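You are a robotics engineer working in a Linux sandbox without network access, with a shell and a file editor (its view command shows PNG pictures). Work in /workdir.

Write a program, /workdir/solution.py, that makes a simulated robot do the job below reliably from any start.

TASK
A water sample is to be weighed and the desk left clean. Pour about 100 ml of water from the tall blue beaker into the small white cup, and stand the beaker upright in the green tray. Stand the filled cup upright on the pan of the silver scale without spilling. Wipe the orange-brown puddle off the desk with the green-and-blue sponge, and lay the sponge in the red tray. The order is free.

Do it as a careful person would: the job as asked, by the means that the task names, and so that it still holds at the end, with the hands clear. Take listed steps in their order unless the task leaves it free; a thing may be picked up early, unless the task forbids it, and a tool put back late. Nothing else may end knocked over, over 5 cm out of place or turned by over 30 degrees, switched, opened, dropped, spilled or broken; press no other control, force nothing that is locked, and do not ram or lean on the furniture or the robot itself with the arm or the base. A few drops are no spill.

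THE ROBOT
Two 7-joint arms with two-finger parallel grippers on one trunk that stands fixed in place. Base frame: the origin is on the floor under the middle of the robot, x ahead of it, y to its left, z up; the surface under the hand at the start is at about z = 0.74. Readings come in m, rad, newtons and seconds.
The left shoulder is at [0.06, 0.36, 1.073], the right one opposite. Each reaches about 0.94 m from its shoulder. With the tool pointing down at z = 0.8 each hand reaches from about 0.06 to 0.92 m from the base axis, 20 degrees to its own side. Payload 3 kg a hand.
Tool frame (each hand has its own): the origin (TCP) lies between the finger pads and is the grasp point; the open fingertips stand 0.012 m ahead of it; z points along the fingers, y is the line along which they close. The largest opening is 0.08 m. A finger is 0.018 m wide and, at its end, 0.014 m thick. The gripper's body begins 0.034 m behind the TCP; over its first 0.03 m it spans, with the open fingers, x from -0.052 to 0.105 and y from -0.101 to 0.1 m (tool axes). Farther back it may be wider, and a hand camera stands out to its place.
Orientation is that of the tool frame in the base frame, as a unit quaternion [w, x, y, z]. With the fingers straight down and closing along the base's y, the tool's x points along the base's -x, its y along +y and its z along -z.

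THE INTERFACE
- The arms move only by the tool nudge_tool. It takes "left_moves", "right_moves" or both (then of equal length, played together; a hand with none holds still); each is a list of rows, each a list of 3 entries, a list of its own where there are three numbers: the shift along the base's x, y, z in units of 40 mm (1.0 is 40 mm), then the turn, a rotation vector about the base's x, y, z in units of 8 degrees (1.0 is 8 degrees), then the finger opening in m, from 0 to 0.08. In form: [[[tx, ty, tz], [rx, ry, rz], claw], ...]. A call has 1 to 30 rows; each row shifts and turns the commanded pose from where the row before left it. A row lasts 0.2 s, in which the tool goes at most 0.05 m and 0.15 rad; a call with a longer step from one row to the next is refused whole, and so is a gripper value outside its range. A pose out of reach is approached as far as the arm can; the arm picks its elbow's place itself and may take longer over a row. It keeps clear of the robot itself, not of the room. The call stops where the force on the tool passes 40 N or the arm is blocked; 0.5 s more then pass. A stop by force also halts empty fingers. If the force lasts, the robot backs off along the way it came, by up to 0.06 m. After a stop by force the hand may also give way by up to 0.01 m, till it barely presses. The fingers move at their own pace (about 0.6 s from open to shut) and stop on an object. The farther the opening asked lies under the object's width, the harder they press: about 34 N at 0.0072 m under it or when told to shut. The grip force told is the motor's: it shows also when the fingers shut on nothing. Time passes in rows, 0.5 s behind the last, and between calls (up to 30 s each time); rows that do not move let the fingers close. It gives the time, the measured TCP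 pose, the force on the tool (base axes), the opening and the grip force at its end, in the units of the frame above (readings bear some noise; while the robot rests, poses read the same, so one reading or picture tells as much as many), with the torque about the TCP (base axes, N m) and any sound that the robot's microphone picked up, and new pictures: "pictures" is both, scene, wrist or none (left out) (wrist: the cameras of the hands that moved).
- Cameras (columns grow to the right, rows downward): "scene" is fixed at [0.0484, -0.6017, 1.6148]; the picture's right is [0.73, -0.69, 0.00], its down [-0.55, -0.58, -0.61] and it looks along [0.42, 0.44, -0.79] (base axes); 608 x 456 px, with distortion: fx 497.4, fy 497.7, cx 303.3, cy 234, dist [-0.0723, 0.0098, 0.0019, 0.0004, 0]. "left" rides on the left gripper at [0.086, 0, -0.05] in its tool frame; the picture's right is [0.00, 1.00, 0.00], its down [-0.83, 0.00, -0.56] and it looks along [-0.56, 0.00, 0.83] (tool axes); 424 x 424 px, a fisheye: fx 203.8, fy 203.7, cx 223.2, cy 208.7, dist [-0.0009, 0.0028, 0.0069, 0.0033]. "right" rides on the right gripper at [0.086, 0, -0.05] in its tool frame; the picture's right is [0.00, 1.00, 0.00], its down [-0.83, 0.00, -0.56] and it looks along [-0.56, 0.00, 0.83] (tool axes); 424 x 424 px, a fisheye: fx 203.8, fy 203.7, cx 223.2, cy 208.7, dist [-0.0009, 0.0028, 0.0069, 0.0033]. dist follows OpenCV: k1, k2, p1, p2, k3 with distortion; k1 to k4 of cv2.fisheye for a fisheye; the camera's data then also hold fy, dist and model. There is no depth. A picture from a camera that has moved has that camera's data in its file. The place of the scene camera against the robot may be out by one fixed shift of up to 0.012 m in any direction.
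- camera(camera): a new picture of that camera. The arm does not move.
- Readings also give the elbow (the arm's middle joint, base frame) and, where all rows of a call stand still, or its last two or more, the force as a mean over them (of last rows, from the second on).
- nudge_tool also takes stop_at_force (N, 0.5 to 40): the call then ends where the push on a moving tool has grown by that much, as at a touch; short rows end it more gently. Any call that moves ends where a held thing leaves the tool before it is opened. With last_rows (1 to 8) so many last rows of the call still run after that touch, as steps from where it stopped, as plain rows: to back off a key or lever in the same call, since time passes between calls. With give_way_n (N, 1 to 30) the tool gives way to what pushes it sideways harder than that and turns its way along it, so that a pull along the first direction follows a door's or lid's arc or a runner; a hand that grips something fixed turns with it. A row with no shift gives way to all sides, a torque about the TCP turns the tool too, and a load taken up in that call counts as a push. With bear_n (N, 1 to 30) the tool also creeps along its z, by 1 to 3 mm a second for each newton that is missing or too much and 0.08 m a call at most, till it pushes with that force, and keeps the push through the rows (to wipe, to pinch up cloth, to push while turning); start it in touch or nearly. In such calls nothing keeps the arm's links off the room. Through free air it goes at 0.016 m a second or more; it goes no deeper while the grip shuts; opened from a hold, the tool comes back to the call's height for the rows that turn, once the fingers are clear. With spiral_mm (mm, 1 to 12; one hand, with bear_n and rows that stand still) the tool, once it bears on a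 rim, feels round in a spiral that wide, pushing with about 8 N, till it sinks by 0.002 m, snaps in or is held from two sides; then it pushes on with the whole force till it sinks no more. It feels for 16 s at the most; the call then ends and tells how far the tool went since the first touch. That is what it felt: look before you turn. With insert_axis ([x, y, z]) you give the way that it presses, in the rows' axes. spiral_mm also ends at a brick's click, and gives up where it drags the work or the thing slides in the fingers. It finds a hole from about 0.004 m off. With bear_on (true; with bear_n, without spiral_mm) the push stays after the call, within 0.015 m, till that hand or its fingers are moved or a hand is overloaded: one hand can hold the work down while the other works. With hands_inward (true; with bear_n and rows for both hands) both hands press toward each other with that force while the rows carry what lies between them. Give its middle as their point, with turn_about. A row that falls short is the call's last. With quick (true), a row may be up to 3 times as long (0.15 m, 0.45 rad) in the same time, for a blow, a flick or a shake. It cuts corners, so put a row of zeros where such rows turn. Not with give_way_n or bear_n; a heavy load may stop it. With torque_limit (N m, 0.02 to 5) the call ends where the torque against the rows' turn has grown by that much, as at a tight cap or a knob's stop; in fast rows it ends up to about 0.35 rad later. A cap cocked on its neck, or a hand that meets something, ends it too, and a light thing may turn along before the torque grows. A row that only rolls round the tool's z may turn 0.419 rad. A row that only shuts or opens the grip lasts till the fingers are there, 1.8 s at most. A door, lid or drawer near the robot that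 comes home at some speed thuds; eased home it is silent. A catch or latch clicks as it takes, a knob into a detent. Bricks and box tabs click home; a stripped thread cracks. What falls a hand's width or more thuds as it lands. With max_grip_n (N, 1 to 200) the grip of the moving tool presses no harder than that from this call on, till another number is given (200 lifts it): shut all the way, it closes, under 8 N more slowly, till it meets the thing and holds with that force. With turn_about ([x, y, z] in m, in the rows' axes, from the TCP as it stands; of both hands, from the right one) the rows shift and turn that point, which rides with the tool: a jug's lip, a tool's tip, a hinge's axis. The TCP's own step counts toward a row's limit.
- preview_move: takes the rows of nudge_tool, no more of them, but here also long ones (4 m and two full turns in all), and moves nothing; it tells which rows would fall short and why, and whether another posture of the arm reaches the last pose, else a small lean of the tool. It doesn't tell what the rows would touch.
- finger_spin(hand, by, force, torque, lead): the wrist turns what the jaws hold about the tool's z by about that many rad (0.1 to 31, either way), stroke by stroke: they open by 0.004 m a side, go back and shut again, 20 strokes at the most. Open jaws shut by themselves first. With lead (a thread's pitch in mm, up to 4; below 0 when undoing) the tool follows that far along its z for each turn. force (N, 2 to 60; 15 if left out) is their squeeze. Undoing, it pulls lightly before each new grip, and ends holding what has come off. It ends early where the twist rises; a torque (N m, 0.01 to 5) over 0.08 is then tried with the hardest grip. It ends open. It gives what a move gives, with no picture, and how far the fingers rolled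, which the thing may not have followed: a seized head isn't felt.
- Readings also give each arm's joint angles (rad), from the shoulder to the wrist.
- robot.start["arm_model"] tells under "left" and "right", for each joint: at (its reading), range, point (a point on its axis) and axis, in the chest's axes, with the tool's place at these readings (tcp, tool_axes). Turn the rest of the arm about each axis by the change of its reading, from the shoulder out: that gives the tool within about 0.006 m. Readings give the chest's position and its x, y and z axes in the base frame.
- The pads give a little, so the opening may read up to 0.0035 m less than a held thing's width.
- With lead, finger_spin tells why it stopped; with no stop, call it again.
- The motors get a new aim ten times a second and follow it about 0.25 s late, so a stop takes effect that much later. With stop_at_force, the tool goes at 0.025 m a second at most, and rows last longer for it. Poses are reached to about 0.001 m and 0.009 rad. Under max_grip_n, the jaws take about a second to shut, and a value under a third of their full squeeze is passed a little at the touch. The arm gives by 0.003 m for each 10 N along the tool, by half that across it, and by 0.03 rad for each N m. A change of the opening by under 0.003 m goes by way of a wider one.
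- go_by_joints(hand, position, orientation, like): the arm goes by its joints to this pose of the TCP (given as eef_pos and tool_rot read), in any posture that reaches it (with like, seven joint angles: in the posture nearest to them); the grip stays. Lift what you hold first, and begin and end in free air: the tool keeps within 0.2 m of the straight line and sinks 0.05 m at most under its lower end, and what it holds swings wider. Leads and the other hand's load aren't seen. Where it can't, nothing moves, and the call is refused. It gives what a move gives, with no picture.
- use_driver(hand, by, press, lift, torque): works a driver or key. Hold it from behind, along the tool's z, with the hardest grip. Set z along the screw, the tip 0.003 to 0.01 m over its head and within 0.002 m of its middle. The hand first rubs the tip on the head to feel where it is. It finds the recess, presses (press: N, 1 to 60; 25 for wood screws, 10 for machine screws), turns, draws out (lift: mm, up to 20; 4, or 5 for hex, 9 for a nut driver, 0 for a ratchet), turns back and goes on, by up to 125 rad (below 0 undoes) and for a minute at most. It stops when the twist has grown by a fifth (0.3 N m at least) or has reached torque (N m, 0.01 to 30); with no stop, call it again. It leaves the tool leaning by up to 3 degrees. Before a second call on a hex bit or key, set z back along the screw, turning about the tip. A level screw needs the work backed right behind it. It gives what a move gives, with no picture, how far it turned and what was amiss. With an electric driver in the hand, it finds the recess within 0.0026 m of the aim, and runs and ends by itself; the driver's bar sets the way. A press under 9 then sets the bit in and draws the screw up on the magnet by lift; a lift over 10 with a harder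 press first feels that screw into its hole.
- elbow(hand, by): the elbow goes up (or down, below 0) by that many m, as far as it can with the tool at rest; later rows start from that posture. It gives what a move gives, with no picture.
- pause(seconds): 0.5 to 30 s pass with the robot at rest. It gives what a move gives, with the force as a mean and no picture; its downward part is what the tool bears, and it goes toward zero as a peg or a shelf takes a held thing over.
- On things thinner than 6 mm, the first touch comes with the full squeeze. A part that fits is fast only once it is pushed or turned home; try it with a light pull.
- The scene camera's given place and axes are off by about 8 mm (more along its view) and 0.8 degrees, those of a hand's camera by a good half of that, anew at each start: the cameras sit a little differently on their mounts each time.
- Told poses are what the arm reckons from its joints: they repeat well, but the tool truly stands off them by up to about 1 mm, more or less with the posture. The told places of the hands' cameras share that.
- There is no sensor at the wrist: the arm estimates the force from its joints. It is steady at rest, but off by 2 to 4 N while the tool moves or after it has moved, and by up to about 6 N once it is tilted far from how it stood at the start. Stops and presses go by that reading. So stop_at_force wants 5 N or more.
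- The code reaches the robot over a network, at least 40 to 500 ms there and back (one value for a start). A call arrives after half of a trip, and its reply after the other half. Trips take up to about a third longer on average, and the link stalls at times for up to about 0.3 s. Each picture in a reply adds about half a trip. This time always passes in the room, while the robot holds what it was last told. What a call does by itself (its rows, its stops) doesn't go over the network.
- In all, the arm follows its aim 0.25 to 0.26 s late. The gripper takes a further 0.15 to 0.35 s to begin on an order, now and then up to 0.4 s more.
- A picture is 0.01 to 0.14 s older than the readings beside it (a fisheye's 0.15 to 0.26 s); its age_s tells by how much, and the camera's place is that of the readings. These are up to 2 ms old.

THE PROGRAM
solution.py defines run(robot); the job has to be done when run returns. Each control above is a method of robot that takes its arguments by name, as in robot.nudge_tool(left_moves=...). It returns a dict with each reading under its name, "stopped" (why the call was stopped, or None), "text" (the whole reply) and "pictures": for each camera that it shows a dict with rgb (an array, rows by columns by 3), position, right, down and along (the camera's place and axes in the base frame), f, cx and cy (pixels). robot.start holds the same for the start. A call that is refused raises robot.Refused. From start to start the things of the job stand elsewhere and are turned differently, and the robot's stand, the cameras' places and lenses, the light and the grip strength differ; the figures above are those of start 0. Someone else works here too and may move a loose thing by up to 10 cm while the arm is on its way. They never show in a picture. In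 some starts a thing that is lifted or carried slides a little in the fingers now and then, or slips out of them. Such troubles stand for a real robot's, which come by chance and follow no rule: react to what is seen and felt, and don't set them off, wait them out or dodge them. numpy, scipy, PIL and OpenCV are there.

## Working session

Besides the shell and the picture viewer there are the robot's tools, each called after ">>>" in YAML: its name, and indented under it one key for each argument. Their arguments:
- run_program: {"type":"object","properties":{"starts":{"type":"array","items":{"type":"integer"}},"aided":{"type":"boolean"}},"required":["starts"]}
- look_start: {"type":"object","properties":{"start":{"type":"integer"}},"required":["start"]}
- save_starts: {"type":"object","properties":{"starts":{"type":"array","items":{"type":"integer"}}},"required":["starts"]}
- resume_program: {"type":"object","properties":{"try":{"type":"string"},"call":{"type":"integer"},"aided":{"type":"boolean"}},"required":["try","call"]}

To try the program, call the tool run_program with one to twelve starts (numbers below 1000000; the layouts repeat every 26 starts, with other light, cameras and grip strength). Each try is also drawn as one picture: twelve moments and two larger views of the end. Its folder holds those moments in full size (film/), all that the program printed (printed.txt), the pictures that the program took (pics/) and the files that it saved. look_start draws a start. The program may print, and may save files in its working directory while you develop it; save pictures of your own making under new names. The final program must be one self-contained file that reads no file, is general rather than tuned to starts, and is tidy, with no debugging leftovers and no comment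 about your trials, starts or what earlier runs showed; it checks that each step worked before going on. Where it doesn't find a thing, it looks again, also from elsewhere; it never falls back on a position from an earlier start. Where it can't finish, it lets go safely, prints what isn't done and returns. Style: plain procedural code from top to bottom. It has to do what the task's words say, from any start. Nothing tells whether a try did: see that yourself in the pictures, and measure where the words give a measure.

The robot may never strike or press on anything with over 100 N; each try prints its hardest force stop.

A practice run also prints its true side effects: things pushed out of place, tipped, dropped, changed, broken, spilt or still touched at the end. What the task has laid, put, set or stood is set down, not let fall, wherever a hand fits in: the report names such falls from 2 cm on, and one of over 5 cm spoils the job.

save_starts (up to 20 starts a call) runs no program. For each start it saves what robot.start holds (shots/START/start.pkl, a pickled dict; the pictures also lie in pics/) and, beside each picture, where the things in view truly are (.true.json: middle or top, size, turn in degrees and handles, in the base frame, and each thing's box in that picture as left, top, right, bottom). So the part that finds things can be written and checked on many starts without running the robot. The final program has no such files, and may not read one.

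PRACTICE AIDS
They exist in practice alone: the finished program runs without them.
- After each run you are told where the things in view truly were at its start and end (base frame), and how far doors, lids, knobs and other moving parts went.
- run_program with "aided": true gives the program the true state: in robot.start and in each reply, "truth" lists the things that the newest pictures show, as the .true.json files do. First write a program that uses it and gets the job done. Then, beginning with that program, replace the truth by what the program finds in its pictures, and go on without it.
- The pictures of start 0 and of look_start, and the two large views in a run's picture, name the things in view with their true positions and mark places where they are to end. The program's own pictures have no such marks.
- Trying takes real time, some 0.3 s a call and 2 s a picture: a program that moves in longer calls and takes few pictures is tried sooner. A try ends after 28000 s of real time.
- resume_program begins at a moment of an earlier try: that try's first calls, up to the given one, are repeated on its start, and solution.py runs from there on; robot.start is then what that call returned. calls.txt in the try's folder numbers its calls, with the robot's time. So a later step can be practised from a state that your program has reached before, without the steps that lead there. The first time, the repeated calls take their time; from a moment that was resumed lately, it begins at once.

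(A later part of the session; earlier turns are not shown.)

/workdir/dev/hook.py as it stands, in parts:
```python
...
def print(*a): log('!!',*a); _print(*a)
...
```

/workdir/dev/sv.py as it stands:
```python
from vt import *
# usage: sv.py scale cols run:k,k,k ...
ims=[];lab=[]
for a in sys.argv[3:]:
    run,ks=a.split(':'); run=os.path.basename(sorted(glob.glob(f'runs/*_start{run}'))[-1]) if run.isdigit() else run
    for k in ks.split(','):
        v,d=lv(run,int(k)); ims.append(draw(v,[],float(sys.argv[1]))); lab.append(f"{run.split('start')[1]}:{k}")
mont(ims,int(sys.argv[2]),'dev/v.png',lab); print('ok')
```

>>> run_program:
  starts: [53,54,55,56,57,58,59,60,61,62,63,64]
  aided: true

```text
start 53: the program ran to its end; ended at 334 s after 185 calls; force stops 0; side effects: spilled 82 ml or g; something was spilt; picture: runs/021_start53/film.png
truly, at the start (base frame, m): blue beaker middle [0.628, -0.303, 0.8], turned -153.0 degrees; small white cup middle [0.601, 0.031, 0.779], turned 36.0 degrees; green pass tray middle [0.401, -0.47, 0.752], turned -93.0 degrees; kitchen scale pan top [0.67, 0.22, 0.758], turned -90.0 degrees; sponge middle [0.426, 0.243, 0.756]; red rework tray middle [0.752, -0.01, 0.752], turned 90.0 degrees; small monitor middle [0.761, -0.354, 0.932], turned 90.0 degrees; kitchen scale tare button middle [0.566, 0.165, 0.759], slid to -0.0 (shut 0.0, open 0.002); kitchen scale middle [0.652, 0.22, 0.749], turned -90.0 degrees
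truly, at the end (base frame, m): blue beaker middle [0.402, -0.469, 0.804], turned 121.0 degrees; small white cup middle [0.667, 0.219, 0.797], turned 105.0 degrees; green pass tray middle [0.401, -0.47, 0.752], turned -93.0 degrees; kitchen scale pan top [0.67, 0.221, 0.758], turned -90.0 degrees; sponge middle [0.753, 0.021, 0.76]; red rework tray middle [0.752, -0.01, 0.752], turned 90.0 degrees
truly, parts that move: kitchen scale tare button slides from 0 (shut) to 2 (open) mm: -0 at the start, -0 to -0 on the way, -0 at the end
ml 156.29634791910016 62.85070512367086 103.8473212544624
Trying to stand the cup on the scale: the cup slipped out of the left hand
Done.

start 54: the program ran to its end; ended at 567 s after 427 calls; force stops 0; side effects: sponge was laid on the spill, not wiped over it; picture: runs/021_start54/film.png
truly, at the start (base frame, m): blue beaker middle [0.471, -0.195, 0.8], turned -82.0 degrees; small white cup middle [0.613, 0.076, 0.779], turned 0.0 degrees; green pass tray middle [0.461, -0.447, 0.752], turned -52.0 degrees; kitchen scale pan top [0.702, 0.27, 0.758], turned -90.0 degrees; sponge middle [0.332, 0.373, 0.756]; red rework tray middle [0.784, 0.04, 0.752], turned 90.0 degrees; small monitor middle [0.794, -0.304, 0.932], turned 90.0 degrees; kitchen scale tare button middle [0.598, 0.215, 0.759], slid to -0.0 (shut 0.0, open 0.002); kitchen scale middle [0.684, 0.27, 0.749], turned -90.0 degrees
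truly, at the end (base frame, m): blue beaker middle [0.46, -0.446, 0.804], turned 1.0 degrees; small white cup middle [0.7, 0.27, 0.797], turned 34.0 degrees; green pass tray middle [0.461, -0.447, 0.752], turned -52.0 degrees; kitchen scale pan top [0.702, 0.27, 0.758], turned -90.0 degrees; sponge middle [0.332, 0.373, 0.756]; red rework tray middle [0.784, 0.04, 0.752], turned 90.0 degrees
truly, parts that move: kitchen scale tare button slides from 0 (shut) to 2 (open) mm: -0 at the start, -0 to -0 on the way, -0 at the end
Trying to pour the sample: the right hand has no clear way to the cup
Trying to pour the sample: the beaker slipped out of the right hand
ml 156.29634791910016 61.89140566538187 99.50025910749844
Trying to wipe up the puddle: the left hand has no clear way to the sponge
Trying to wipe up the puddle: the left hand has no clear way to the sponge
Trying to wipe up the puddle: the left hand has no clear way to the sponge
Trying to wipe up the puddle: the left hand has no clear way to the sponge
Trying to lay the sponge in the red tray: the left hand has no clear way to the sponge
Trying to lay the sponge in the red tray: the left hand has no clear way to the sponge
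Trying to lay the sponge in the red tray: the left hand has no clear way to the sponge
Trying to lay the sponge in the red tray: the left hand has no clear way to the sponge
Not done: wipe up the puddle; lay the sponge in the red tray

start 55: the program ran to its end; ended at 230 s after 142 calls; force stops 0; side effects: none; picture: runs/021_start55/film.png
truly, at the start (base frame, m): blue beaker middle [0.503, -0.004, 0.8], turned 160.0 degrees; small white cup middle [0.469, 0.141, 0.779], turned -158.0 degrees; green pass tray middle [0.397, -0.304, 0.752], turned 50.0 degrees; kitchen scale pan top [0.568, 0.308, 0.758], turned -90.0 degrees; sponge middle [0.367, 0.268, 0.756]; red rework tray middle [0.65, 0.078, 0.752], turned 90.0 degrees; small monitor middle [0.659, -0.266, 0.932], turned 90.0 degrees; kitchen scale middle [0.55, 0.308, 0.749], turned -90.0 degrees; kitchen scale tare button middle [0.464, 0.253, 0.759], slid to -0.0 (shut 0.0, open 0.002); guide rail middle [0.778, -0.061, 0.751], turned 98.0 degrees
truly, at the end (base frame, m): blue beaker middle [0.399, -0.302, 0.804], turned 160.0 degrees; small white cup middle [0.567, 0.308, 0.797], turned -151.0 degrees; green pass tray middle [0.397, -0.304, 0.752], turned 50.0 degrees; kitchen scale pan top [0.568, 0.308, 0.758], turned -90.0 degrees; sponge middle [0.651, 0.114, 0.76]; red rework tray middle [0.65, 0.078, 0.752], turned 90.0 degrees; small monitor middle [0.659, -0.266, 0.932], turned 90.0 degrees; kitchen scale tare button middle [0.464, 0.253, 0.759], slid to -0.0 (shut 0.0, open 0.002); kitchen scale middle [0.55, 0.308, 0.749], turned -90.0 degrees
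truly, parts that move: kitchen scale tare button slides from 0 (shut) to 2 (open) mm: -0 at the start, -0 to -0 on the way, -0 at the end
ml 167.1364794331991 60.93461663884899 106.76557922531391
Done.

start 56: the program ran to its end; ended at 243 s after 144 calls; force stops 0; side effects: none; picture: runs/021_start56/film.png
truly, at the start (base frame, m): blue beaker middle [0.401, -0.18, 0.8], turned -75.0 degrees; small white cup middle [0.543, -0.088, 0.779], turned -107.0 degrees; green pass tray middle [0.539, -0.41, 0.752], turned 145.0 degrees; kitchen scale pan top [0.663, 0.17, 0.758], turned -90.0 degrees; sponge middle [0.421, 0.078, 0.756]; red rework tray middle [0.745, -0.06, 0.752], turned 90.0 degrees; small monitor middle [0.755, -0.404, 0.932], turned 90.0 degrees; kitchen scale tare button middle [0.559, 0.115, 0.759], slid to -0.0 (shut 0.0, open 0.002); kitchen scale middle [0.645, 0.17, 0.749], turned -90.0 degrees
truly, at the end (base frame, m): blue beaker middle [0.54, -0.41, 0.804], turned 39.0 degrees; small white cup middle [0.662, 0.169, 0.797], turned -111.0 degrees; green pass tray middle [0.539, -0.41, 0.752], turned 145.0 degrees; kitchen scale pan top [0.663, 0.17, 0.758], turned -90.0 degrees; sponge middle [0.747, -0.029, 0.76]; red rework tray middle [0.745, -0.06, 0.752], turned 90.0 degrees; small monitor middle [0.755, -0.404, 0.932], turned 90.0 degrees
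truly, parts that move: kitchen scale tare button slides from 0 (shut) to 2 (open) mm: -0 at the start, -0 to -0 on the way, -0 at the end
ml 157.48955354992282 59.02855661427124 102.39427074485393
Done.

start 57: the program ran to its end; ended at 221 s after 143 calls; force stops 0; side effects: none; picture: runs/021_start57/film.png
truly, at the start (base frame, m): blue beaker middle [0.575, -0.23, 0.8], turned 37.0 degrees; small white cup middle [0.398, -0.139, 0.779], turned 81.0 degrees; green pass tray middle [0.402, -0.331, 0.752], turned -168.0 degrees; kitchen scale pan top [0.619, 0.22, 0.758], turned -90.0 degrees; sponge middle [0.52, 0.001, 0.756]; red rework tray middle [0.701, -0.01, 0.752], turned 90.0 degrees; kitchen scale tare button middle [0.515, 0.165, 0.759], slid to -0.0 (shut 0.0, open 0.002); small monitor middle [0.711, -0.354, 0.932], turned 90.0 degrees; kitchen scale middle [0.601, 0.22, 0.749], turned -90.0 degrees; wire spool middle [0.85, -0.004, 0.755], turned 90.0 degrees
truly, at the end (base frame, m): blue beaker middle [0.404, -0.329, 0.804], turned -14.0 degrees; small white cup middle [0.618, 0.221, 0.797], turned 77.0 degrees; green pass tray middle [0.402, -0.331, 0.752], turned -168.0 degrees; kitchen scale pan top [0.619, 0.22, 0.758], turned -90.0 degrees; sponge middle [0.702, 0.022, 0.76]; red rework tray middle [0.701, -0.01, 0.752], turned 90.0 degrees; small monitor middle [0.711, -0.354, 0.932], turned 90.0 degrees
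truly, parts that move: kitchen scale tare button slides from 0 (shut) to 2 (open) mm: -0 at the start, -0 to -0 on the way, -0 at the end
ml 158.68556479836505 63.81251833041107 103.8473212544624
Done.

start 58: the program ran to its end; ended at 243 s after 143 calls; force stops 0; side effects: none; picture: runs/021_start58/film.png
truly, at the start (base frame, m): blue beaker middle [0.552, -0.158, 0.8], turned -148.0 degrees; small white cup middle [0.394, -0.198, 0.779], turned -38.0 degrees; green pass tray middle [0.418, -0.402, 0.752], turned 139.0 degrees; kitchen scale pan top [0.607, 0.22, 0.758], turned -90.0 degrees; sponge middle [0.403, 0.271, 0.756]; red rework tray middle [0.689, -0.01, 0.752], turned 90.0 degrees; small monitor middle [0.698, -0.354, 0.932], turned 90.0 degrees; kitchen scale middle [0.589, 0.22, 0.749], turned -90.0 degrees; kitchen scale tare button middle [0.503, 0.165, 0.759], slid to -0.0 (shut 0.0, open 0.002)
truly, at the end (base frame, m): blue beaker middle [0.416, -0.401, 0.804], turned 155.0 degrees; small white cup middle [0.604, 0.22, 0.797], turned -39.0 degrees; green pass tray middle [0.418, -0.402, 0.752], turned 139.0 degrees; kitchen scale pan top [0.607, 0.22, 0.758], turned -90.0 degrees; sponge middle [0.69, 0.023, 0.76]; red rework tray middle [0.689, -0.01, 0.752], turned 90.0 degrees; small monitor middle [0.698, -0.354, 0.932], turned 90.0 degrees
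truly, parts that move: kitchen scale tare button slides from 0 (shut) to 2 (open) mm: -0 at the start, -0 to -0 on the way, -0 at the end
ml 155.10594458920207 60.93461663884899 102.39427074485393
Done.

start 59: the program ran to its end; ended at 238 s after 146 calls; force stops 0; side effects: none; picture: runs/021_start59/film.png
truly, at the start (base frame, m): blue beaker middle [0.533, -0.207, 0.8], turned 178.0 degrees; small white cup middle [0.526, -0.06, 0.779], turned 52.0 degrees; green pass tray middle [0.376, -0.559, 0.752], turned -149.0 degrees; kitchen scale pan top [0.632, 0.17, 0.758], turned -90.0 degrees; sponge middle [0.376, 0.084, 0.756]; red rework tray middle [0.714, -0.06, 0.752], turned 90.0 degrees; small monitor middle [0.723, -0.404, 0.932], turned 90.0 degrees; kitchen scale tare button middle [0.528, 0.115, 0.759], slid to -0.0 (shut 0.0, open 0.002); kitchen scale middle [0.614, 0.17, 0.749], turned -90.0 degrees
truly, at the end (base frame, m): blue beaker middle [0.377, -0.56, 0.804], turned 172.0 degrees; small white cup middle [0.63, 0.17, 0.797], turned 45.0 degrees; green pass tray middle [0.376, -0.559, 0.752], turned -149.0 degrees; kitchen scale pan top [0.632, 0.17, 0.758], turned -90.0 degrees; sponge middle [0.714, -0.028, 0.76]; red rework tray middle [0.714, -0.06, 0.752], turned 90.0 degrees; small monitor middle [0.723, -0.404, 0.932], turned 90.0 degrees
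truly, parts that move: kitchen scale tare button slides from 0 (shut) to 2 (open) mm: -0 at the start, -0 to -0 on the way, -0 at the end
ml 167.1364794331991 56.18821189819813 106.76557922531391
Done.

start 60: the program ran to its end; ended at 205 s after 142 calls; force stops 0; side effects: none; picture: runs/021_start60/film.png
truly, at the start (base frame, m): blue beaker middle [0.521, -0.137, 0.8], turned 154.0 degrees; small white cup middle [0.556, 0.076, 0.779], turned -180.0 degrees; green pass tray middle [0.358, -0.249, 0.752], turned -110.0 degrees; kitchen scale pan top [0.612, 0.22, 0.758], turned -90.0 degrees; sponge middle [0.306, 0.167, 0.756]; red rework tray middle [0.694, -0.01, 0.752], turned 90.0 degrees; small monitor middle [0.703, -0.354, 0.932], turned 90.0 degrees; kitchen scale middle [0.594, 0.22, 0.749], turned -90.0 degrees; kitchen scale tare button middle [0.508, 0.165, 0.759], slid to -0.0 (shut 0.0, open 0.002); guide rail middle [0.821, -0.149, 0.751], turned 98.0 degrees
truly, at the end (base frame, m): blue beaker middle [0.359, -0.249, 0.804], turned 163.0 degrees; small white cup middle [0.611, 0.22, 0.797], turned -179.0 degrees; green pass tray middle [0.358, -0.249, 0.752], turned -110.0 degrees; kitchen scale pan top [0.612, 0.22, 0.758], turned -90.0 degrees; sponge middle [0.695, 0.023, 0.76]; red rework tray middle [0.694, -0.01, 0.752], turned 90.0 degrees; small monitor middle [0.703, -0.354, 0.932], turned 90.0 degrees
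truly, parts that move: kitchen scale tare button slides from 0 (shut) to 2 (open) mm: -0 at the start, -0 to -0 on the way, -0 at the end
ml 165.9207359939566 115.18150690433973 96.62101853557996
Done.

start 61: the program ran to its end; ended at 217 s after 142 calls; force stops 0; side effects: none; picture: runs/021_start61/film.png
truly, at the start (base frame, m): blue beaker middle [0.491, -0.245, 0.8], turned -8.0 degrees; small white cup middle [0.49, -0.121, 0.779], turned -81.0 degrees; green pass tray middle [0.403, -0.407, 0.752], turned -159.0 degrees; kitchen scale pan top [0.568, 0.208, 0.758], turned -90.0 degrees; sponge middle [0.367, 0.127, 0.756]; red rework tray middle [0.776, 0.162, 0.752], turned 92.0 degrees; small monitor middle [0.659, -0.366, 0.932], turned 90.0 degrees; kitchen scale tare button middle [0.464, 0.153, 0.759], slid to -0.0 (shut 0.0, open 0.002); kitchen scale middle [0.55, 0.208, 0.749], turned -90.0 degrees; wire spool middle [0.798, -0.016, 0.755], turned 90.0 degrees; guide rail middle [0.778, -0.161, 0.751], turned 98.0 degrees
truly, at the end (base frame, m): blue beaker middle [0.404, -0.408, 0.804], turned -28.0 degrees; small white cup middle [0.566, 0.208, 0.797], turned -80.0 degrees; green pass tray middle [0.403, -0.407, 0.752], turned -159.0 degrees; kitchen scale pan top [0.568, 0.208, 0.758], turned -90.0 degrees; sponge middle [0.776, 0.193, 0.76]; red rework tray middle [0.776, 0.162, 0.752], turned 92.0 degrees; small monitor middle [0.659, -0.366, 0.932], turned 90.0 degrees
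truly, parts that move: kitchen scale tare button slides from 0 (shut) to 2 (open) mm: -0 at the start, -0 to -0 on the way, -0 at the end
ml 157.48955354992282 62.85070512367086 98.05853305870794
Done.

start 62: the program ran to its end; ended at 280 s after 150 calls; force stops 0; side effects: none; picture: runs/021_start62/film.png
truly, at the start (base frame, m): blue beaker middle [0.558, -0.372, 0.8], turned -62.0 degrees; small white cup middle [0.594, -0.203, 0.779], turned 116.0 degrees; green pass tray middle [0.364, -0.431, 0.752], turned 74.0 degrees; kitchen scale pan top [0.652, 0.22, 0.758], turned -90.0 degrees; sponge middle [0.485, -0.053, 0.756]; red rework tray middle [0.703, 0.03, 0.752], turned -177.0 degrees; small monitor middle [0.744, -0.354, 0.932], turned 90.0 degrees; kitchen scale tare button middle [0.548, 0.165, 0.759], slid to -0.0 (shut 0.0, open 0.002); kitchen scale middle [0.634, 0.22, 0.749], turned -90.0 degrees
truly, at the end (base frame, m): blue beaker middle [0.364, -0.431, 0.804], turned -120.0 degrees; small white cup middle [0.65, 0.221, 0.797], turned 118.0 degrees; green pass tray middle [0.364, -0.431, 0.752], turned 74.0 degrees; kitchen scale pan top [0.652, 0.22, 0.758], turned -90.0 degrees; sponge middle [0.671, 0.03, 0.76]; red rework tray middle [0.703, 0.03, 0.752], turned -177.0 degrees; small monitor middle [0.744, -0.354, 0.932], turned 90.0 degrees
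truly, parts that move: kitchen scale tare button slides from 0 (shut) to 2 (open) mm: -0 at the start, -0 to -0 on the way, -0 at the end
ml 153.9183402435334 62.85070512367086 102.39427074485393
Done.

start 63: the program ran to its end; ended at 230 s after 143 calls; force stops 0; side effects: none; picture: runs/021_start63/film.png
truly, at the start (base frame, m): blue beaker middle [0.474, -0.005, 0.8], turned -71.0 degrees; small white cup middle [0.476, -0.108, 0.779], turned -26.0 degrees; green pass tray middle [0.32, -0.498, 0.752], turned -22.0 degrees; kitchen scale pan top [0.568, 0.208, 0.758], turned -90.0 degrees; sponge middle [0.355, 0.154, 0.756]; red rework tray middle [0.643, 0.026, 0.752], turned -3.0 degrees; small monitor middle [0.659, -0.366, 0.932], turned 90.0 degrees; kitchen scale middle [0.55, 0.208, 0.749], turned -90.0 degrees; kitchen scale tare button middle [0.464, 0.153, 0.759], slid to -0.0 (shut 0.0, open 0.002); wire spool middle [0.798, -0.016, 0.755], turned 90.0 degrees
truly, at the end (base frame, m): blue beaker middle [0.322, -0.498, 0.804], turned -106.0 degrees; small white cup middle [0.565, 0.208, 0.797], turned -25.0 degrees; green pass tray middle [0.32, -0.498, 0.752], turned -22.0 degrees; kitchen scale pan top [0.568, 0.208, 0.758], turned -90.0 degrees; sponge middle [0.613, 0.028, 0.76]; red rework tray middle [0.643, 0.026, 0.752], turned -3.0 degrees; small monitor middle [0.659, -0.366, 0.932], turned 90.0 degrees
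truly, parts that move: kitchen scale tare button slides from 0 (shut) to 2 (open) mm: -0 at the start, -0 to -0 on the way, -0 at the end
ml 159.8843849811221 60.93461663884899 103.8473212544624
Done.

start 64: the program ran to its end; ended at 250 s after 148 calls; force stops 0; side effects: none; picture: runs/021_start64/film.png
truly, at the start (base frame, m): blue beaker middle [0.663, -0.148, 0.8], turned -168.0 degrees; small white cup middle [0.55, 0.177, 0.779], turned 166.0 degrees; green pass tray middle [0.387, -0.455, 0.752], turned 125.0 degrees; kitchen scale pan top [0.759, 0.22, 0.758], turned -90.0 degrees; sponge middle [0.398, 0.237, 0.756]; red rework tray middle [0.841, -0.01, 0.752], turned 90.0 degrees; kitchen scale tare button middle [0.655, 0.165, 0.759], slid to -0.0 (shut 0.0, open 0.002); small monitor middle [0.85, -0.354, 0.932], turned 90.0 degrees; kitchen scale middle [0.741, 0.22, 0.749], turned -90.0 degrees
truly, at the end (base frame, m): blue beaker middle [0.388, -0.455, 0.804], turned -153.0 degrees; small white cup middle [0.753, 0.222, 0.797], turned 171.0 degrees; green pass tray middle [0.387, -0.455, 0.752], turned 125.0 degrees; kitchen scale pan top [0.759, 0.22, 0.758], turned -90.0 degrees; sponge middle [0.84, 0.022, 0.76]; red rework tray middle [0.841, -0.01, 0.752], turned 90.0 degrees
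truly, parts that move: kitchen scale tare button slides from 0 (shut) to 2 (open) mm: -0 at the start, -0 to -0 on the way, -0 at the end
ml 153.9183402435334 60.93461663884899 103.8473212544624
Done.
```

```bash
cd /workdir; cut -c1-230 runs/021_start53/log.txt | sed -n 1,42p; echo; cut -c1-230 runs/021_start54/log.txt | sed -n 1,48p
```

```text
  t42 survey missing [] {'monitor': [0.761, -0.352], 'green tray': [0.401, -0.467], 'red tray': [0.748, -0.011], 'scale': [0.647, 0.218], 'beaker': [0.623, -0.301], 'cup': [0.598, 0.03], 'sponge': [0.423, 0.242]} puddle [324] [0.3
  t52 v7 pour_sample>pick_up>arrive beaker SEEN err [ 0.4 -0.4] pose [0.622, -0.299, 0.9, 125.632, -34.744] moved {}
  t54 v8 pour_sample>pick_up beaker SEEN err [ 0.4 -0.3] pose [0.627, -0.302, 0.888, 126.127, -34.911] moved {}
  t62 HOLD beaker pour_sample>pick_up>move [-23.3   0.   36.5] tilt 0 top -838 lean 0 w 0.0636
  t63 v9 inhand [  -2.3   -0.4 -103.4] true (array([  -1.7,    0.2, -103.2]), 0) ml 156.29634791910016 w 0.0636 gf 30.5
  t72 v10 pour_sample>tip>arrive cup SEEN err [-1.3 -0.4] pose [0.561, 0.128, 0.881, 110.623, -35.053] moved {}
  t76 v11 pour_sample>tip cup SEEN err [-0.5  0.5] pose [0.581, 0.079, 0.871, 111.03, 0.827] moved {}
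  t86 v12 pour_sample>tip cup SEEN err [-1.4  0.2] pose [0.563, 0.13, 0.882, 110.963, -34.713] moved {}
  t87 v13 inhand [  -3.8    0.  -103.1] true (array([  -3.2,   -0.6, -102.5]), 1) ml 62.85070512367086 w 0.0627 gf 28.9
!! ml 156.29634791910016 62.85070512367086 103.8473212544624
  t94 SLID beaker stow>put_away>arrive>travel>move [-21.1  -0.5  37.9] tilt 1 top -927 lean 0 w 0.0627
  t100 v14 stow>put_away>arrive green tray SEEN err [0.5 1.3] pose [0.404, -0.465, 0.882, 42.463, -35.018] moved {}
  t105 stow>put_away>set_down>touch_down {'stop_at_force': 5} stop=stopped in row 14 (right hand) z=0.8469 F=[0.8, -0.2, 0.8] w=0.0627 
  t109 v15 stow>put_away beaker SEEN err [0.8 0.5] pose [0.404, -0.466, 0.91, 42.463, -35.018] moved {}
  t120 v16 stow>pick_up>arrive cup SEEN err [-1.1 -0.9] pose [0.599, 0.032, 0.899, -1.146, 0.231] moved {}
  t123 v17 stow>pick_up cup SEEN err [-0.2 -0.4] pose [0.6, 0.03, 0.846, -1.719, -0.229] moved {}
  t130 HOLD cup stow>pick_up>move [-0.4 -0.3 16. ] tilt 0 top -813 lean 0 w 0.0691
  t134 SLID cup stow>put_away>arrive>travel>move [ 24.9 -86.8  43.4] tilt 30 top -786 lean 0 w 0.0
  t134 stow>put_away>arrive>travel>move {} stop=stopped in row 11 (left hand): z=0.8297 F=[-0.3, 0.6, -1.0] w=0.0 
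!! Trying to stand the cup on the scale: the cup slipped out of the left hand
  t178 survey missing [] {'monitor': [0.761, -0.351], 'green tray': [0.401, -0.467], 'red tray': [0.754, -0.007], 'scale': [0.647, 0.219], 'beaker': [0.403, -0.466], 'cup': [0.634, 0.08], 'sponge': [0.423, 0.242]} puddle [320] [0.
  t186 v24 stow>pick_up>arrive cup SEEN err [-0.1  0.4] pose [0.633, 0.08, 0.899, 3.67, 0.122] moved {}
  t189 v25 stow>pick_up cup SEEN err [ 0.  -0.3] pose [0.637, 0.082, 0.846, 4.243, -0.238] moved {}
  t197 HOLD cup stow>pick_up>move [-0.4  0.2 17.1] tilt 1 top -813 lean 0 w 0.0684
  t200 SLID cup stow>put_away>arrive>travel>move [ 1.3 -0.2 33.2] tilt 1 top -797 lean 0 w 0.07
  t201 v26 stow>put_away>arrive scale SEEN err [-1.2  0.2] pose [0.665, 0.22, 0.83, 1.834, -0.233] moved {}
  t204 stow>put_away>set_down>touch_down {'stop_at_force': 5} stop=stopped in row 2 (left hand):  z=0.8301 F=[-0.6, 0.2, -0.1] w=0.07 
  t206 stow>put_away>set_down>touch_down {'stop_at_force': 7} stop=stopped in row 3 (left hand):  z=0.8301 F=[-0.2, 0.2, 0.2] w=0.07 
  t207 stow>put_away>set_down>touch_down {'stop_at_force': 9} stop=stopped in row 3 (left hand):  z=0.8301 F=[0.6, -0.4, -0.4] w=0.07 
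  t212 v27 stow>put_away cup SEEN err [0.  0.7] pose [0.669, 0.221, 0.91, 1.833, -0.007] moved {}
  t221 v28 wet drops []
  t225 v29 wet orange [(310, [0.351, 0.004])]
  t230 v30 wipe_desk>pick_up>arrive sponge SEEN err [-2.2 -0.9] pose [0.423, 0.241, 0.9, 12.402, -0.456] moved {}
  t233 v31 wipe_desk>pick_up sponge SEEN err [-1.5  0.1] pose [0.424, 0.242, 0.8, 12.402, -0.025] moved {}
  t243 HOLD sponge wipe_desk>pick_up>move [-0.6 -0.   8.3] tilt None top 17 lean 0 w 0.0244
  t252 SLID sponge wipe_desk>wipe>touch_down [-1.4  0.5  5. ] tilt None top 16 lean 0 w 0.0246
  t252 wipe_desk>wipe>touch_down {'stop_at_force': 5} stop=stopped in row 18 (left hand): z=0.762 F=[-0.3, 0.5, 2.2] w=0.0246 
  t256 wipe_desk>wipe>move {'bear_n': 6} stop=None z=0.7597 F=[-0.5, -5.2, 6.7] w=0.0246 
  t259 wipe_desk>wipe>move {'bear_n': 6} stop=None z=0.7595 F=[0.4, 4.9, 6.1] w=0.0249 
  t263 SLID sponge wipe_desk>wipe>move [-0.9 -0.7  2.7] tilt None top 18 lean 0 w 0.0246
  t263 wipe_desk>wipe>move {'bear_n': 6} stop=None z=0.7587 F=[-1.9, -4.1, 6.0] w=0.0246 
  t267 wipe_desk>wipe>move {'bear_n': 6} stop=None z=0.7589 F=[-1.2, 5.3, 5.7] w=0.0249 

  t32 survey missing [] {'monitor': [0.794, -0.306], 'green tray': [0.459, -0.448], 'red tray': [0.784, 0.041], 'scale': [0.682, 0.271], 'beaker': [0.471, -0.194], 'cup': [0.614, 0.079], 'sponge': [0.332, 0.377]} puddle [310] [0.4
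  t39 v7 pour_sample>pick_up>arrive beaker SEEN err [-0.8 -0.1] pose [0.473, -0.195, 0.9, 7.285, -34.997] moved {}
  t40 v8 pour_sample>pick_up beaker SEEN err [-0.8  0. ] pose [0.473, -0.195, 0.889, 6.814, -34.997] moved {}
  t47 HOLD beaker pour_sample>pick_up>move [-24.   -0.2  36.2] tilt 0 top -838 lean 0 w 0.0644
  t48 v9 inhand [-1.600e+00  1.000e-01 -1.056e+02] true (array([  -1. ,    0.7, -103.3]), 0) ml 157.48955354992282 w 0.0644 gf 28.6
!! Trying to pour the sample: the right hand has no clear way to the cup
  t51 HOLD beaker clear_hands>stand_down>move [-24.8  -0.4  36.4] tilt 0 top -843 lean 0 w 0.0644
  t57 clear_hands>stand_down>put_on_desk>set_down>touch_down {'stop_at_force': 5} stop=stopped in row 15 (right hand) z=0.844 F=[-1.8, -0.7, -0.7] w=0.0644 
  t89 survey missing [] {'monitor': [0.793, -0.305], 'green tray': [0.459, -0.447], 'red tray': [0.785, 0.041], 'scale': [0.683, 0.271], 'beaker': [0.48, -0.18], 'cup': [0.615, 0.078], 'sponge': [0.332, 0.377]} puddle [313] [0.402
  t97 v16 pour_sample>pick_up>arrive beaker SEEN err [-1.4 -0.4] pose [0.482, -0.179, 0.901, -6.608, -34.959] moved {}
  t99 v17 pour_sample>pick_up beaker SEEN err [-1.4 -0.2] pose [0.481, -0.18, 0.888, -6.597, -35.198] moved {}
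  t106 HOLD beaker pour_sample>pick_up>move [-46.5   1.4  67.3] tilt 0 top -800 lean 0 w 0.0
  t106 pour_sample>pick_up>move {} stop=stopped in row 5 (right hand): z=0.8818 F=[-1.2, 0.6, -0.3] w=0.0 
!! Trying to pour the sample: the beaker slipped out of the right hand
  t139 survey missing [] {'monitor': [0.793, -0.305], 'green tray': [0.459, -0.447], 'red tray': [0.785, 0.041], 'scale': [0.683, 0.271], 'beaker': [0.481, -0.178], 'cup': [0.615, 0.078], 'sponge': [0.332, 0.377]} puddle [316] [0.
  t148 v24 pour_sample>make_room_to_pour>pick_up>arrive cup SEEN err [0.9 1.2] pose [0.615, 0.079, 0.901, 3.208, 0.115] moved {}
  t150 v25 pour_sample>make_room_to_pour>pick_up cup SEEN err [-0.7  0. ] pose [0.614, 0.077, 0.846, 3.208, 0.115] moved {}
  t157 HOLD cup pour_sample>make_room_to_pour>pick_up>move [-0.1  0.3 15.7] tilt 0 top -813 lean 0 w 0.068
  t164 pour_sample>make_room_to_pour>put_on_desk>set_down>touch_down {'stop_at_force': 5} stop=stopped in row 14 (left hand): z=0.7955 F=[-0.4, 0.9, 0.8] w=0.068 
  t168 v26 pour_sample>make_room_to_pour cup SEEN err [-0.2  0.1] pose [0.52, -0.02, 0.91, 35.638, -0.035] moved {}
  t176 v27 pour_sample>pick_up>arrive beaker SEEN err [-1.1 -0.2] pose [0.482, -0.178, 0.9, -6.6, -35.089] moved {}
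  t178 v28 pour_sample>pick_up beaker SEEN err [-0.8 -0.1] pose [0.483, -0.18, 0.888, -6.6, -35.089] moved {}
  t184 HOLD beaker pour_sample>pick_up>move [-23.6   0.1  35.6] tilt 0 top -838 lean 0 w 0.063
  t185 v29 inhand [  -2.1   -0.2 -104.6] true (array([-1.100e+00,  1.000e-01, -1.026e+02]), 0) ml 156.29634791910016 w 0.063 gf 28.9
  t194 v30 pour_sample>tip>arrive cup SEEN err [-0.1 -1.6] pose [0.459, 0.064, 0.882, 126.271, -34.974] moved {}
  t198 v31 pour_sample>tip cup SEEN err [-1.3 -0.9] pose [0.49, 0.02, 0.872, 126.665, 0.871] moved {}
  t207 v32 pour_sample>tip cup SEEN err [-0.3 -1.8] pose [0.458, 0.063, 0.882, 126.633, -35.25] moved {}
  t208 v33 inhand [  -2.    -0.3 -104. ] true (array([  -1.1,    0.4, -103.2]), 1) ml 61.89140566538187 w 0.0627 gf 28.6
!! ml 156.29634791910016 61.89140566538187 99.50025910749844
  t218 v34 stow>put_away>arrive green tray SEEN err [-0.7  0.8] pose [0.46, -0.444, 0.883, 77.706, -35.359] moved {}
  t222 stow>put_away>set_down>touch_down {'stop_at_force': 5} stop=stopped in row 14 (right hand) z=0.8471 F=[0.4, -0.1, 1.3] w=0.0627 
  t226 v35 stow>put_away beaker SEEN err [ 0.4 -0.8] pose [0.46, -0.444, 0.91, 77.706, -35.359] moved {}
  t236 v36 stow>pick_up>arrive cup SEEN err [-0.1  0.3] pose [0.52, -0.021, 0.901, 5.273, 0.005] moved {}
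  t238 v37 stow>pick_up cup SEEN err [ 1.2 -0.2] pose [0.521, -0.02, 0.846, 5.273, 0.005] moved {}
  t245 HOLD cup stow>pick_up>move [ 1.4  0.7 16.1] tilt 0 top -813 lean 0 w 0.0677
  t251 v38 stow>put_away>arrive scale SEEN err [-0.5  0.7] pose [0.702, 0.272, 0.829, 7.453, -0.137] moved {}
  t254 stow>put_away>set_down>touch_down {'stop_at_force': 5} stop=stopped in row 8 (left hand):  z=0.8135 F=[-2.9, 0.7, -0.5] w=0.0677 
  t258 v39 stow>put_away cup SEEN err [0.7 1. ] pose [0.702, 0.27, 0.91, 7.453, -0.129] moved {}
  t268 v40 wet drops []
  t270 v41 wet orange [(363, [0.405, 0.061])]
!! Trying to wipe up the puddle: the left hand has no clear way to the sponge
  t305 survey missing [] {'monitor': [0.794, -0.305], 'green tray': [0.46, -0.447], 'red tray': [0.784, 0.041], 'scale': [0.682, 0.271], 'beaker': [0.46, -0.446], 'cup': [0.705, 0.273], 'sponge': [0.332, 0.377]} puddle [355] [0.40
  t312 v48 wet drops []
  t315 v49 wet orange [(364, [0.405, 0.061])]
!! Trying to wipe up the puddle: the left hand has no clear way to the sponge
  t347 survey missing [] {'monitor': [0.793, -0.305], 'green tray': [0.46, -0.447], 'red tray': [0.784, 0.041], 'scale': [0.683, 0.271], 'beaker': [0.46, -0.446], 'cup': [0.704, 0.273], 'sponge': [0.332, 0.377]} puddle [350] [0.40
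  t354 v56 wet drops []
  t357 v57 wet orange [(346, [0.405, 0.06])]
```

```bash
cd /workdir; grep -E "SLID|HOLD" runs/021_start{55,56,57,58,59,60,61,62,63,64}/log.txt | grep -v "HOLD" | cut -c15-170 | sed 's/log.txt: *//; s/pour_sample>//; s/>move//'
```

```text
55/t160 SLID sponge wipe_desk>wipe [-2.3 -0.5  3.4] tilt None top 17 lean 0 w 0.0248
55/t177 SLID sponge wipe_desk>wipe [-3.   0.6  7.5] tilt None top 18 lean 0 w 0.0245
56/t169 SLID sponge wipe_desk>wipe>touch_down [-0.6 -0.1  6.2] tilt None top 16 lean 0 w 0.0241
56/t188 SLID sponge wipe_desk>wipe [-0.5 -0.3  8.9] tilt None top 18 lean 0 w 0.0241
56/t200 SLID sponge stow>put_away>set_down>touch_down [-1.5 -0.2  6.6] tilt None top 17 lean 0 w 0.0241
57/t54 SLID beaker tip>arrive>observe>snapshot>stay [-21.7   0.1  37.8] tilt 0 top -839 lean 0 w 0.0631
57/t153 SLID sponge wipe_desk>wipe>touch_down [-0.2 -0.8  6.5] tilt None top 17 lean 0 w 0.0253
57/t160 SLID sponge wipe_desk>wipe [-0.5  0.   3.9] tilt None top 18 lean 0 w 0.0257
57/t172 SLID sponge wipe_desk>wipe [-0.7 -0.7  8.4] tilt None top 18 lean 0 w 0.0253
58/t171 SLID sponge wipe_desk>wipe>touch_down [-1.9 -0.4  4.9] tilt None top 16 lean 0 w 0.0264
58/t182 SLID sponge wipe_desk>wipe [-1.1 -1.4  1.7] tilt None top 18 lean 0 w 0.0267
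58/t190 SLID sponge wipe_desk>wipe [-3.4 -0.   7.6] tilt None top 18 lean 0 w 0.0264
59/t165 SLID sponge wipe_desk>wipe [ 0.7 -1.4  3.6] tilt None top 17 lean 0 w 0.0234
59/t181 SLID sponge wipe_desk>wipe [ 0.8 -0.5  8.4] tilt None top 18 lean 0 w 0.023
59/t196 SLID sponge stow>put_away>set_down>touch_down [1.7 0.9 4.8] tilt None top 17 lean 0 w 0.0234
60/t143 SLID sponge wipe_desk>wipe>touch_down [-1.7 -0.4  3.6] tilt None top 16 lean 0 w 0.0252
60/t150 SLID sponge wipe_desk>wipe [-0.6 -0.7  0.9] tilt None top 19 lean 0 w 0.0252
60/t157 SLID sponge wipe_desk>wipe [-2.7  0.2  6.4] tilt None top 17 lean 0 w 0.0252
60/t168 SLID sponge stow>put_away>set_down>touch_down [-1.2  0.6  3.5] tilt None top 17 lean 0 w 0.0252
61/t60 SLID beaker tip>observe>snapshot>stay [-21.1  -0.2  36.9] tilt 36 top -835 lean 36 w 0.0632
61/t148 SLID sponge wipe_desk>wipe>touch_down [-0.2 -0.3  4.1] tilt None top 17 lean 0 w 0.0273
61/t169 SLID sponge wipe_desk>wet_patches>wet_patches>travel [-0.6  0.2  6.9] tilt None top 17 lean 0 w 0.027
62/t186 SLID sponge wipe_desk>wipe [-0.2 -1.6  2.9] tilt None top 18 lean 0 w 0.0267
62/t204 SLID sponge wipe_desk>wet_patches>wet_patches>travel [ 0.2 -0.7  6.2] tilt None top 17 lean 0 w 0.0266
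62/t231 SLID sponge stow>put_away>set_down>touch_down [-0.2  0.4  3. ] tilt None top 16 lean 0 w 0.0267
63/t163 SLID sponge wipe_desk>wipe [-1.2 -1.4  4.5] tilt None top 17 lean 0 w 0.0253
63/t178 SLID sponge wipe_desk>wipe [-2.5  0.1  7.8] tilt None top 18 lean 0 w 0.0251
64/t76 SLID beaker tip [-21.    1.1  36.9] tilt 1 top -839 lean 0 w 0.0632
64/t117 SLID cup stow>put_away>arrive>travel [ 6.9 -0.2 32.7] tilt 1 top -797 lean 0 w 0.07
64/t166 SLID sponge wipe_desk>wipe>touch_down [-3.6 -0.1  6. ] tilt None top 17 lean 0 w 0.024
64/t173 SLID sponge wipe_desk>wipe [-2.5  1.3  2.9] tilt None top 18 lean 0 w 0.024
64/t185 SLID sponge wipe_desk>wipe [-4.   0.2  8.4] tilt None top 19 lean 0 w 0.0236
64/t204 SLID sponge stow>put_away>set_down>touch_down [-3.7 -0.5  4.2] tilt None top 16 lean 0 w 0.024
```

```bash
cd /workdir; awk '$2>118 && $2<146' runs/021_start53/calls.txt | tr '\n' ';'; echo; grep -E "cup|scale" runs/021_start64/log.txt | cut -c1-200 | sed -n 5,14p; python dev/sv.py 1 4 53:17,18,19,20,24,26,27,28
```

```text
60 118.2 s nudge_tool;61 120.0 s nudge_tool;62 121.6 s nudge_tool;63 122.6 s nudge_tool;64 124.0 s nudge_tool;65 126.6 s nudge_tool;66 128.5 s nudge_tool;67 130.4 s nudge_tool;68 130.7 s preview_move;69 133.7 s nudge_tool;70 135.6 s nudge_tool;71 137.5 s nudge_tool;72 137.8 s preview_move;73 141.4 s nudge_tool;74 142.8 s nudge_tool;75 143.2 s preview_move;76 144.3 s nudge_tool;77 144.6 s preview_move;
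  t104 v16 stow>pick_up>arrive cup SEEN err [-0.4 -0.2] pose [0.548, 0.176, 0.899, -5.616, -0.103] moved {}
  t106 v17 stow>pick_up cup SEEN err [-0.  -0.3] pose [0.55, 0.177, 0.846, -5.616, -0.131] moved {}
  t114 HOLD cup stow>pick_up>move [-0.3 -0.1 15.9] tilt 0 top -813 lean 0 w 0.0688
  t117 SLID cup stow>put_away>arrive>travel>move [ 6.9 -0.2 32.7] tilt 1 top -797 lean 0 w 0.07
  t118 v18 stow>put_away>arrive scale SEEN err [0.4 1.3] pose [0.759, 0.22, 0.83, -11.478, 0.023] moved {}
  t128 v19 stow>put_away cup SEEN err [ 0.4 -0. ] pose [0.759, 0.221, 0.91, -11.136, -0.239] moved {'cup': [-6.0, 1.0]}
  t250 survey missing [] {'monitor': [0.849, -0.355], 'green tray': [0.386, -0.456], 'red tray': [0.843, -0.011], 'scale': [0.74, 0.22], 'beaker': [0.388, -0.455], 'cup': [0.75, 0.222], 'sponge': [0.8
ok
```

View /workdir/dev/v.png

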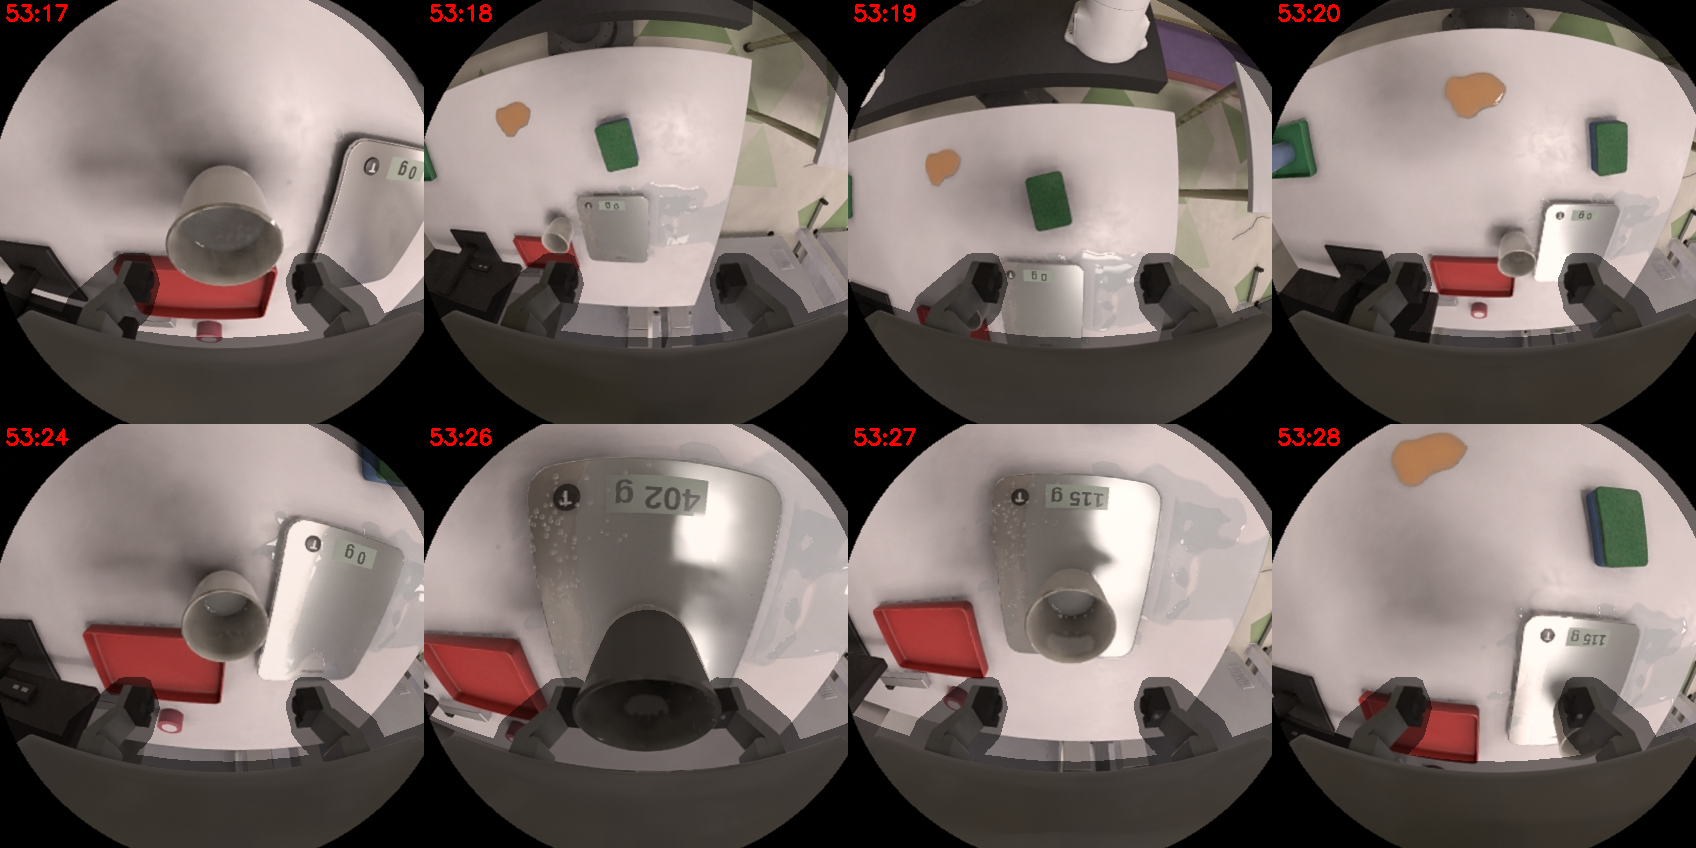

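```bash
cd /workdir; cat > solution.py <<'E'
import numpy as np
def run(robot):
    r=robot.start
    def rep(r):
        print(round(r['t'],1),r['left_eef_pos'],r['left_force'],r['left_gripper_width'],r['left_gripper_force'],str(r['stopped'])[:150],r.get('heard'),[(t['centre'],t['tilt']) for t in r.get('truth') or [] if 'cup' in t['name']])
    rep(r); print(r['text'][-400:])
    for i in range(2):
        r=robot.nudge_tool(left_moves=[[[0,0,0],[0,0,0],0.0]],pictures='both'); rep(r)
E
```

```text
(no output)
```

>>> resume_program:
  try: "021_start53"
  call: 69
  aided: true

```text
start 53: the program ran to its end; ended at 137 s after 2 calls; force stops 0; side effects: spilled 94 ml or g; sponge was laid on the spill, not wiped over it; something was spilt; picture: runs/022_start53/film.png
truly, at the start (base frame, m): blue beaker middle [0.628, -0.303, 0.8], turned -153.0 degrees; small white cup middle [0.601, 0.031, 0.779], turned 36.0 degrees; green pass tray middle [0.401, -0.47, 0.752], turned -93.0 degrees; kitchen scale pan top [0.67, 0.22, 0.758], turned -90.0 degrees; sponge middle [0.426, 0.243, 0.756]; red rework tray middle [0.752, -0.01, 0.752], turned 90.0 degrees; small monitor middle [0.761, -0.354, 0.932], turned 90.0 degrees; kitchen scale tare button middle [0.566, 0.165, 0.759], slid to -0.0 (shut 0.0, open 0.002); kitchen scale middle [0.652, 0.22, 0.749], turned -90.0 degrees
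truly, at the end (base frame, m): blue beaker middle [0.402, -0.469, 0.804], turned 121.0 degrees; small white cup middle [0.636, 0.082, 0.779], turned 112.0 degrees; green pass tray middle [0.401, -0.47, 0.752], turned -93.0 degrees; kitchen scale pan top [0.67, 0.221, 0.758], turned -90.0 degrees; sponge middle [0.426, 0.243, 0.756]; red rework tray middle [0.752, -0.01, 0.752], turned 90.0 degrees; kitchen scale middle [0.652, 0.221, 0.749], turned -90.0 degrees; kitchen scale tare button middle [0.566, 0.166, 0.759], slid to -0.0 (shut 0.0, open 0.002); wire spool middle [0.9, -0.004, 0.755], turned 90.0 degrees; guide rail middle [0.88, -0.149, 0.751], turned 98.0 degrees
truly, parts that move: kitchen scale tare button slides from 0 (shut) to 2 (open) mm: -0 at the start, -0 to -0 on the way, -0 at the end
133.7 [0.6563, 0.1925, 0.8298] [-0.3, 0.6, -1.0] 0.0 23.0 stopped in row 11 (left hand): the held thing left the tool; the commanded pose is now the measured one None [([0.633, 0.105, 0.786], 30)]
t_joint angles: [0.061, -0.77, -0.353, 2.59, -0.253, 1.299, -0.127]
right_elbow: [-0.1021, -0.3989, 1.3539]
left joints allow a turn about the tool's z of: [4.538, -2.269]
chest position: [0.0002, 0.0004, 1.073]
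chest axes: [[1.0, 0.0002, -0.0001], [-0.0002, 1.0, -0.0004], [0.0001, 0.0004, 1.0]]
stopped in row 11 (left hand): the held thing left the tool; the commanded pose is now the measured one
134.8 [0.6563, 0.191, 0.8292] [0.0, -0.1, 0.3] 0.0 23.1 None None [([0.636, 0.082, 0.779], 0)]
136.2 [0.6563, 0.191, 0.8292] [-0.1, 0.0, 0.2] 0.0 22.6 None None [([0.636, 0.082, 0.779], 0)]
```

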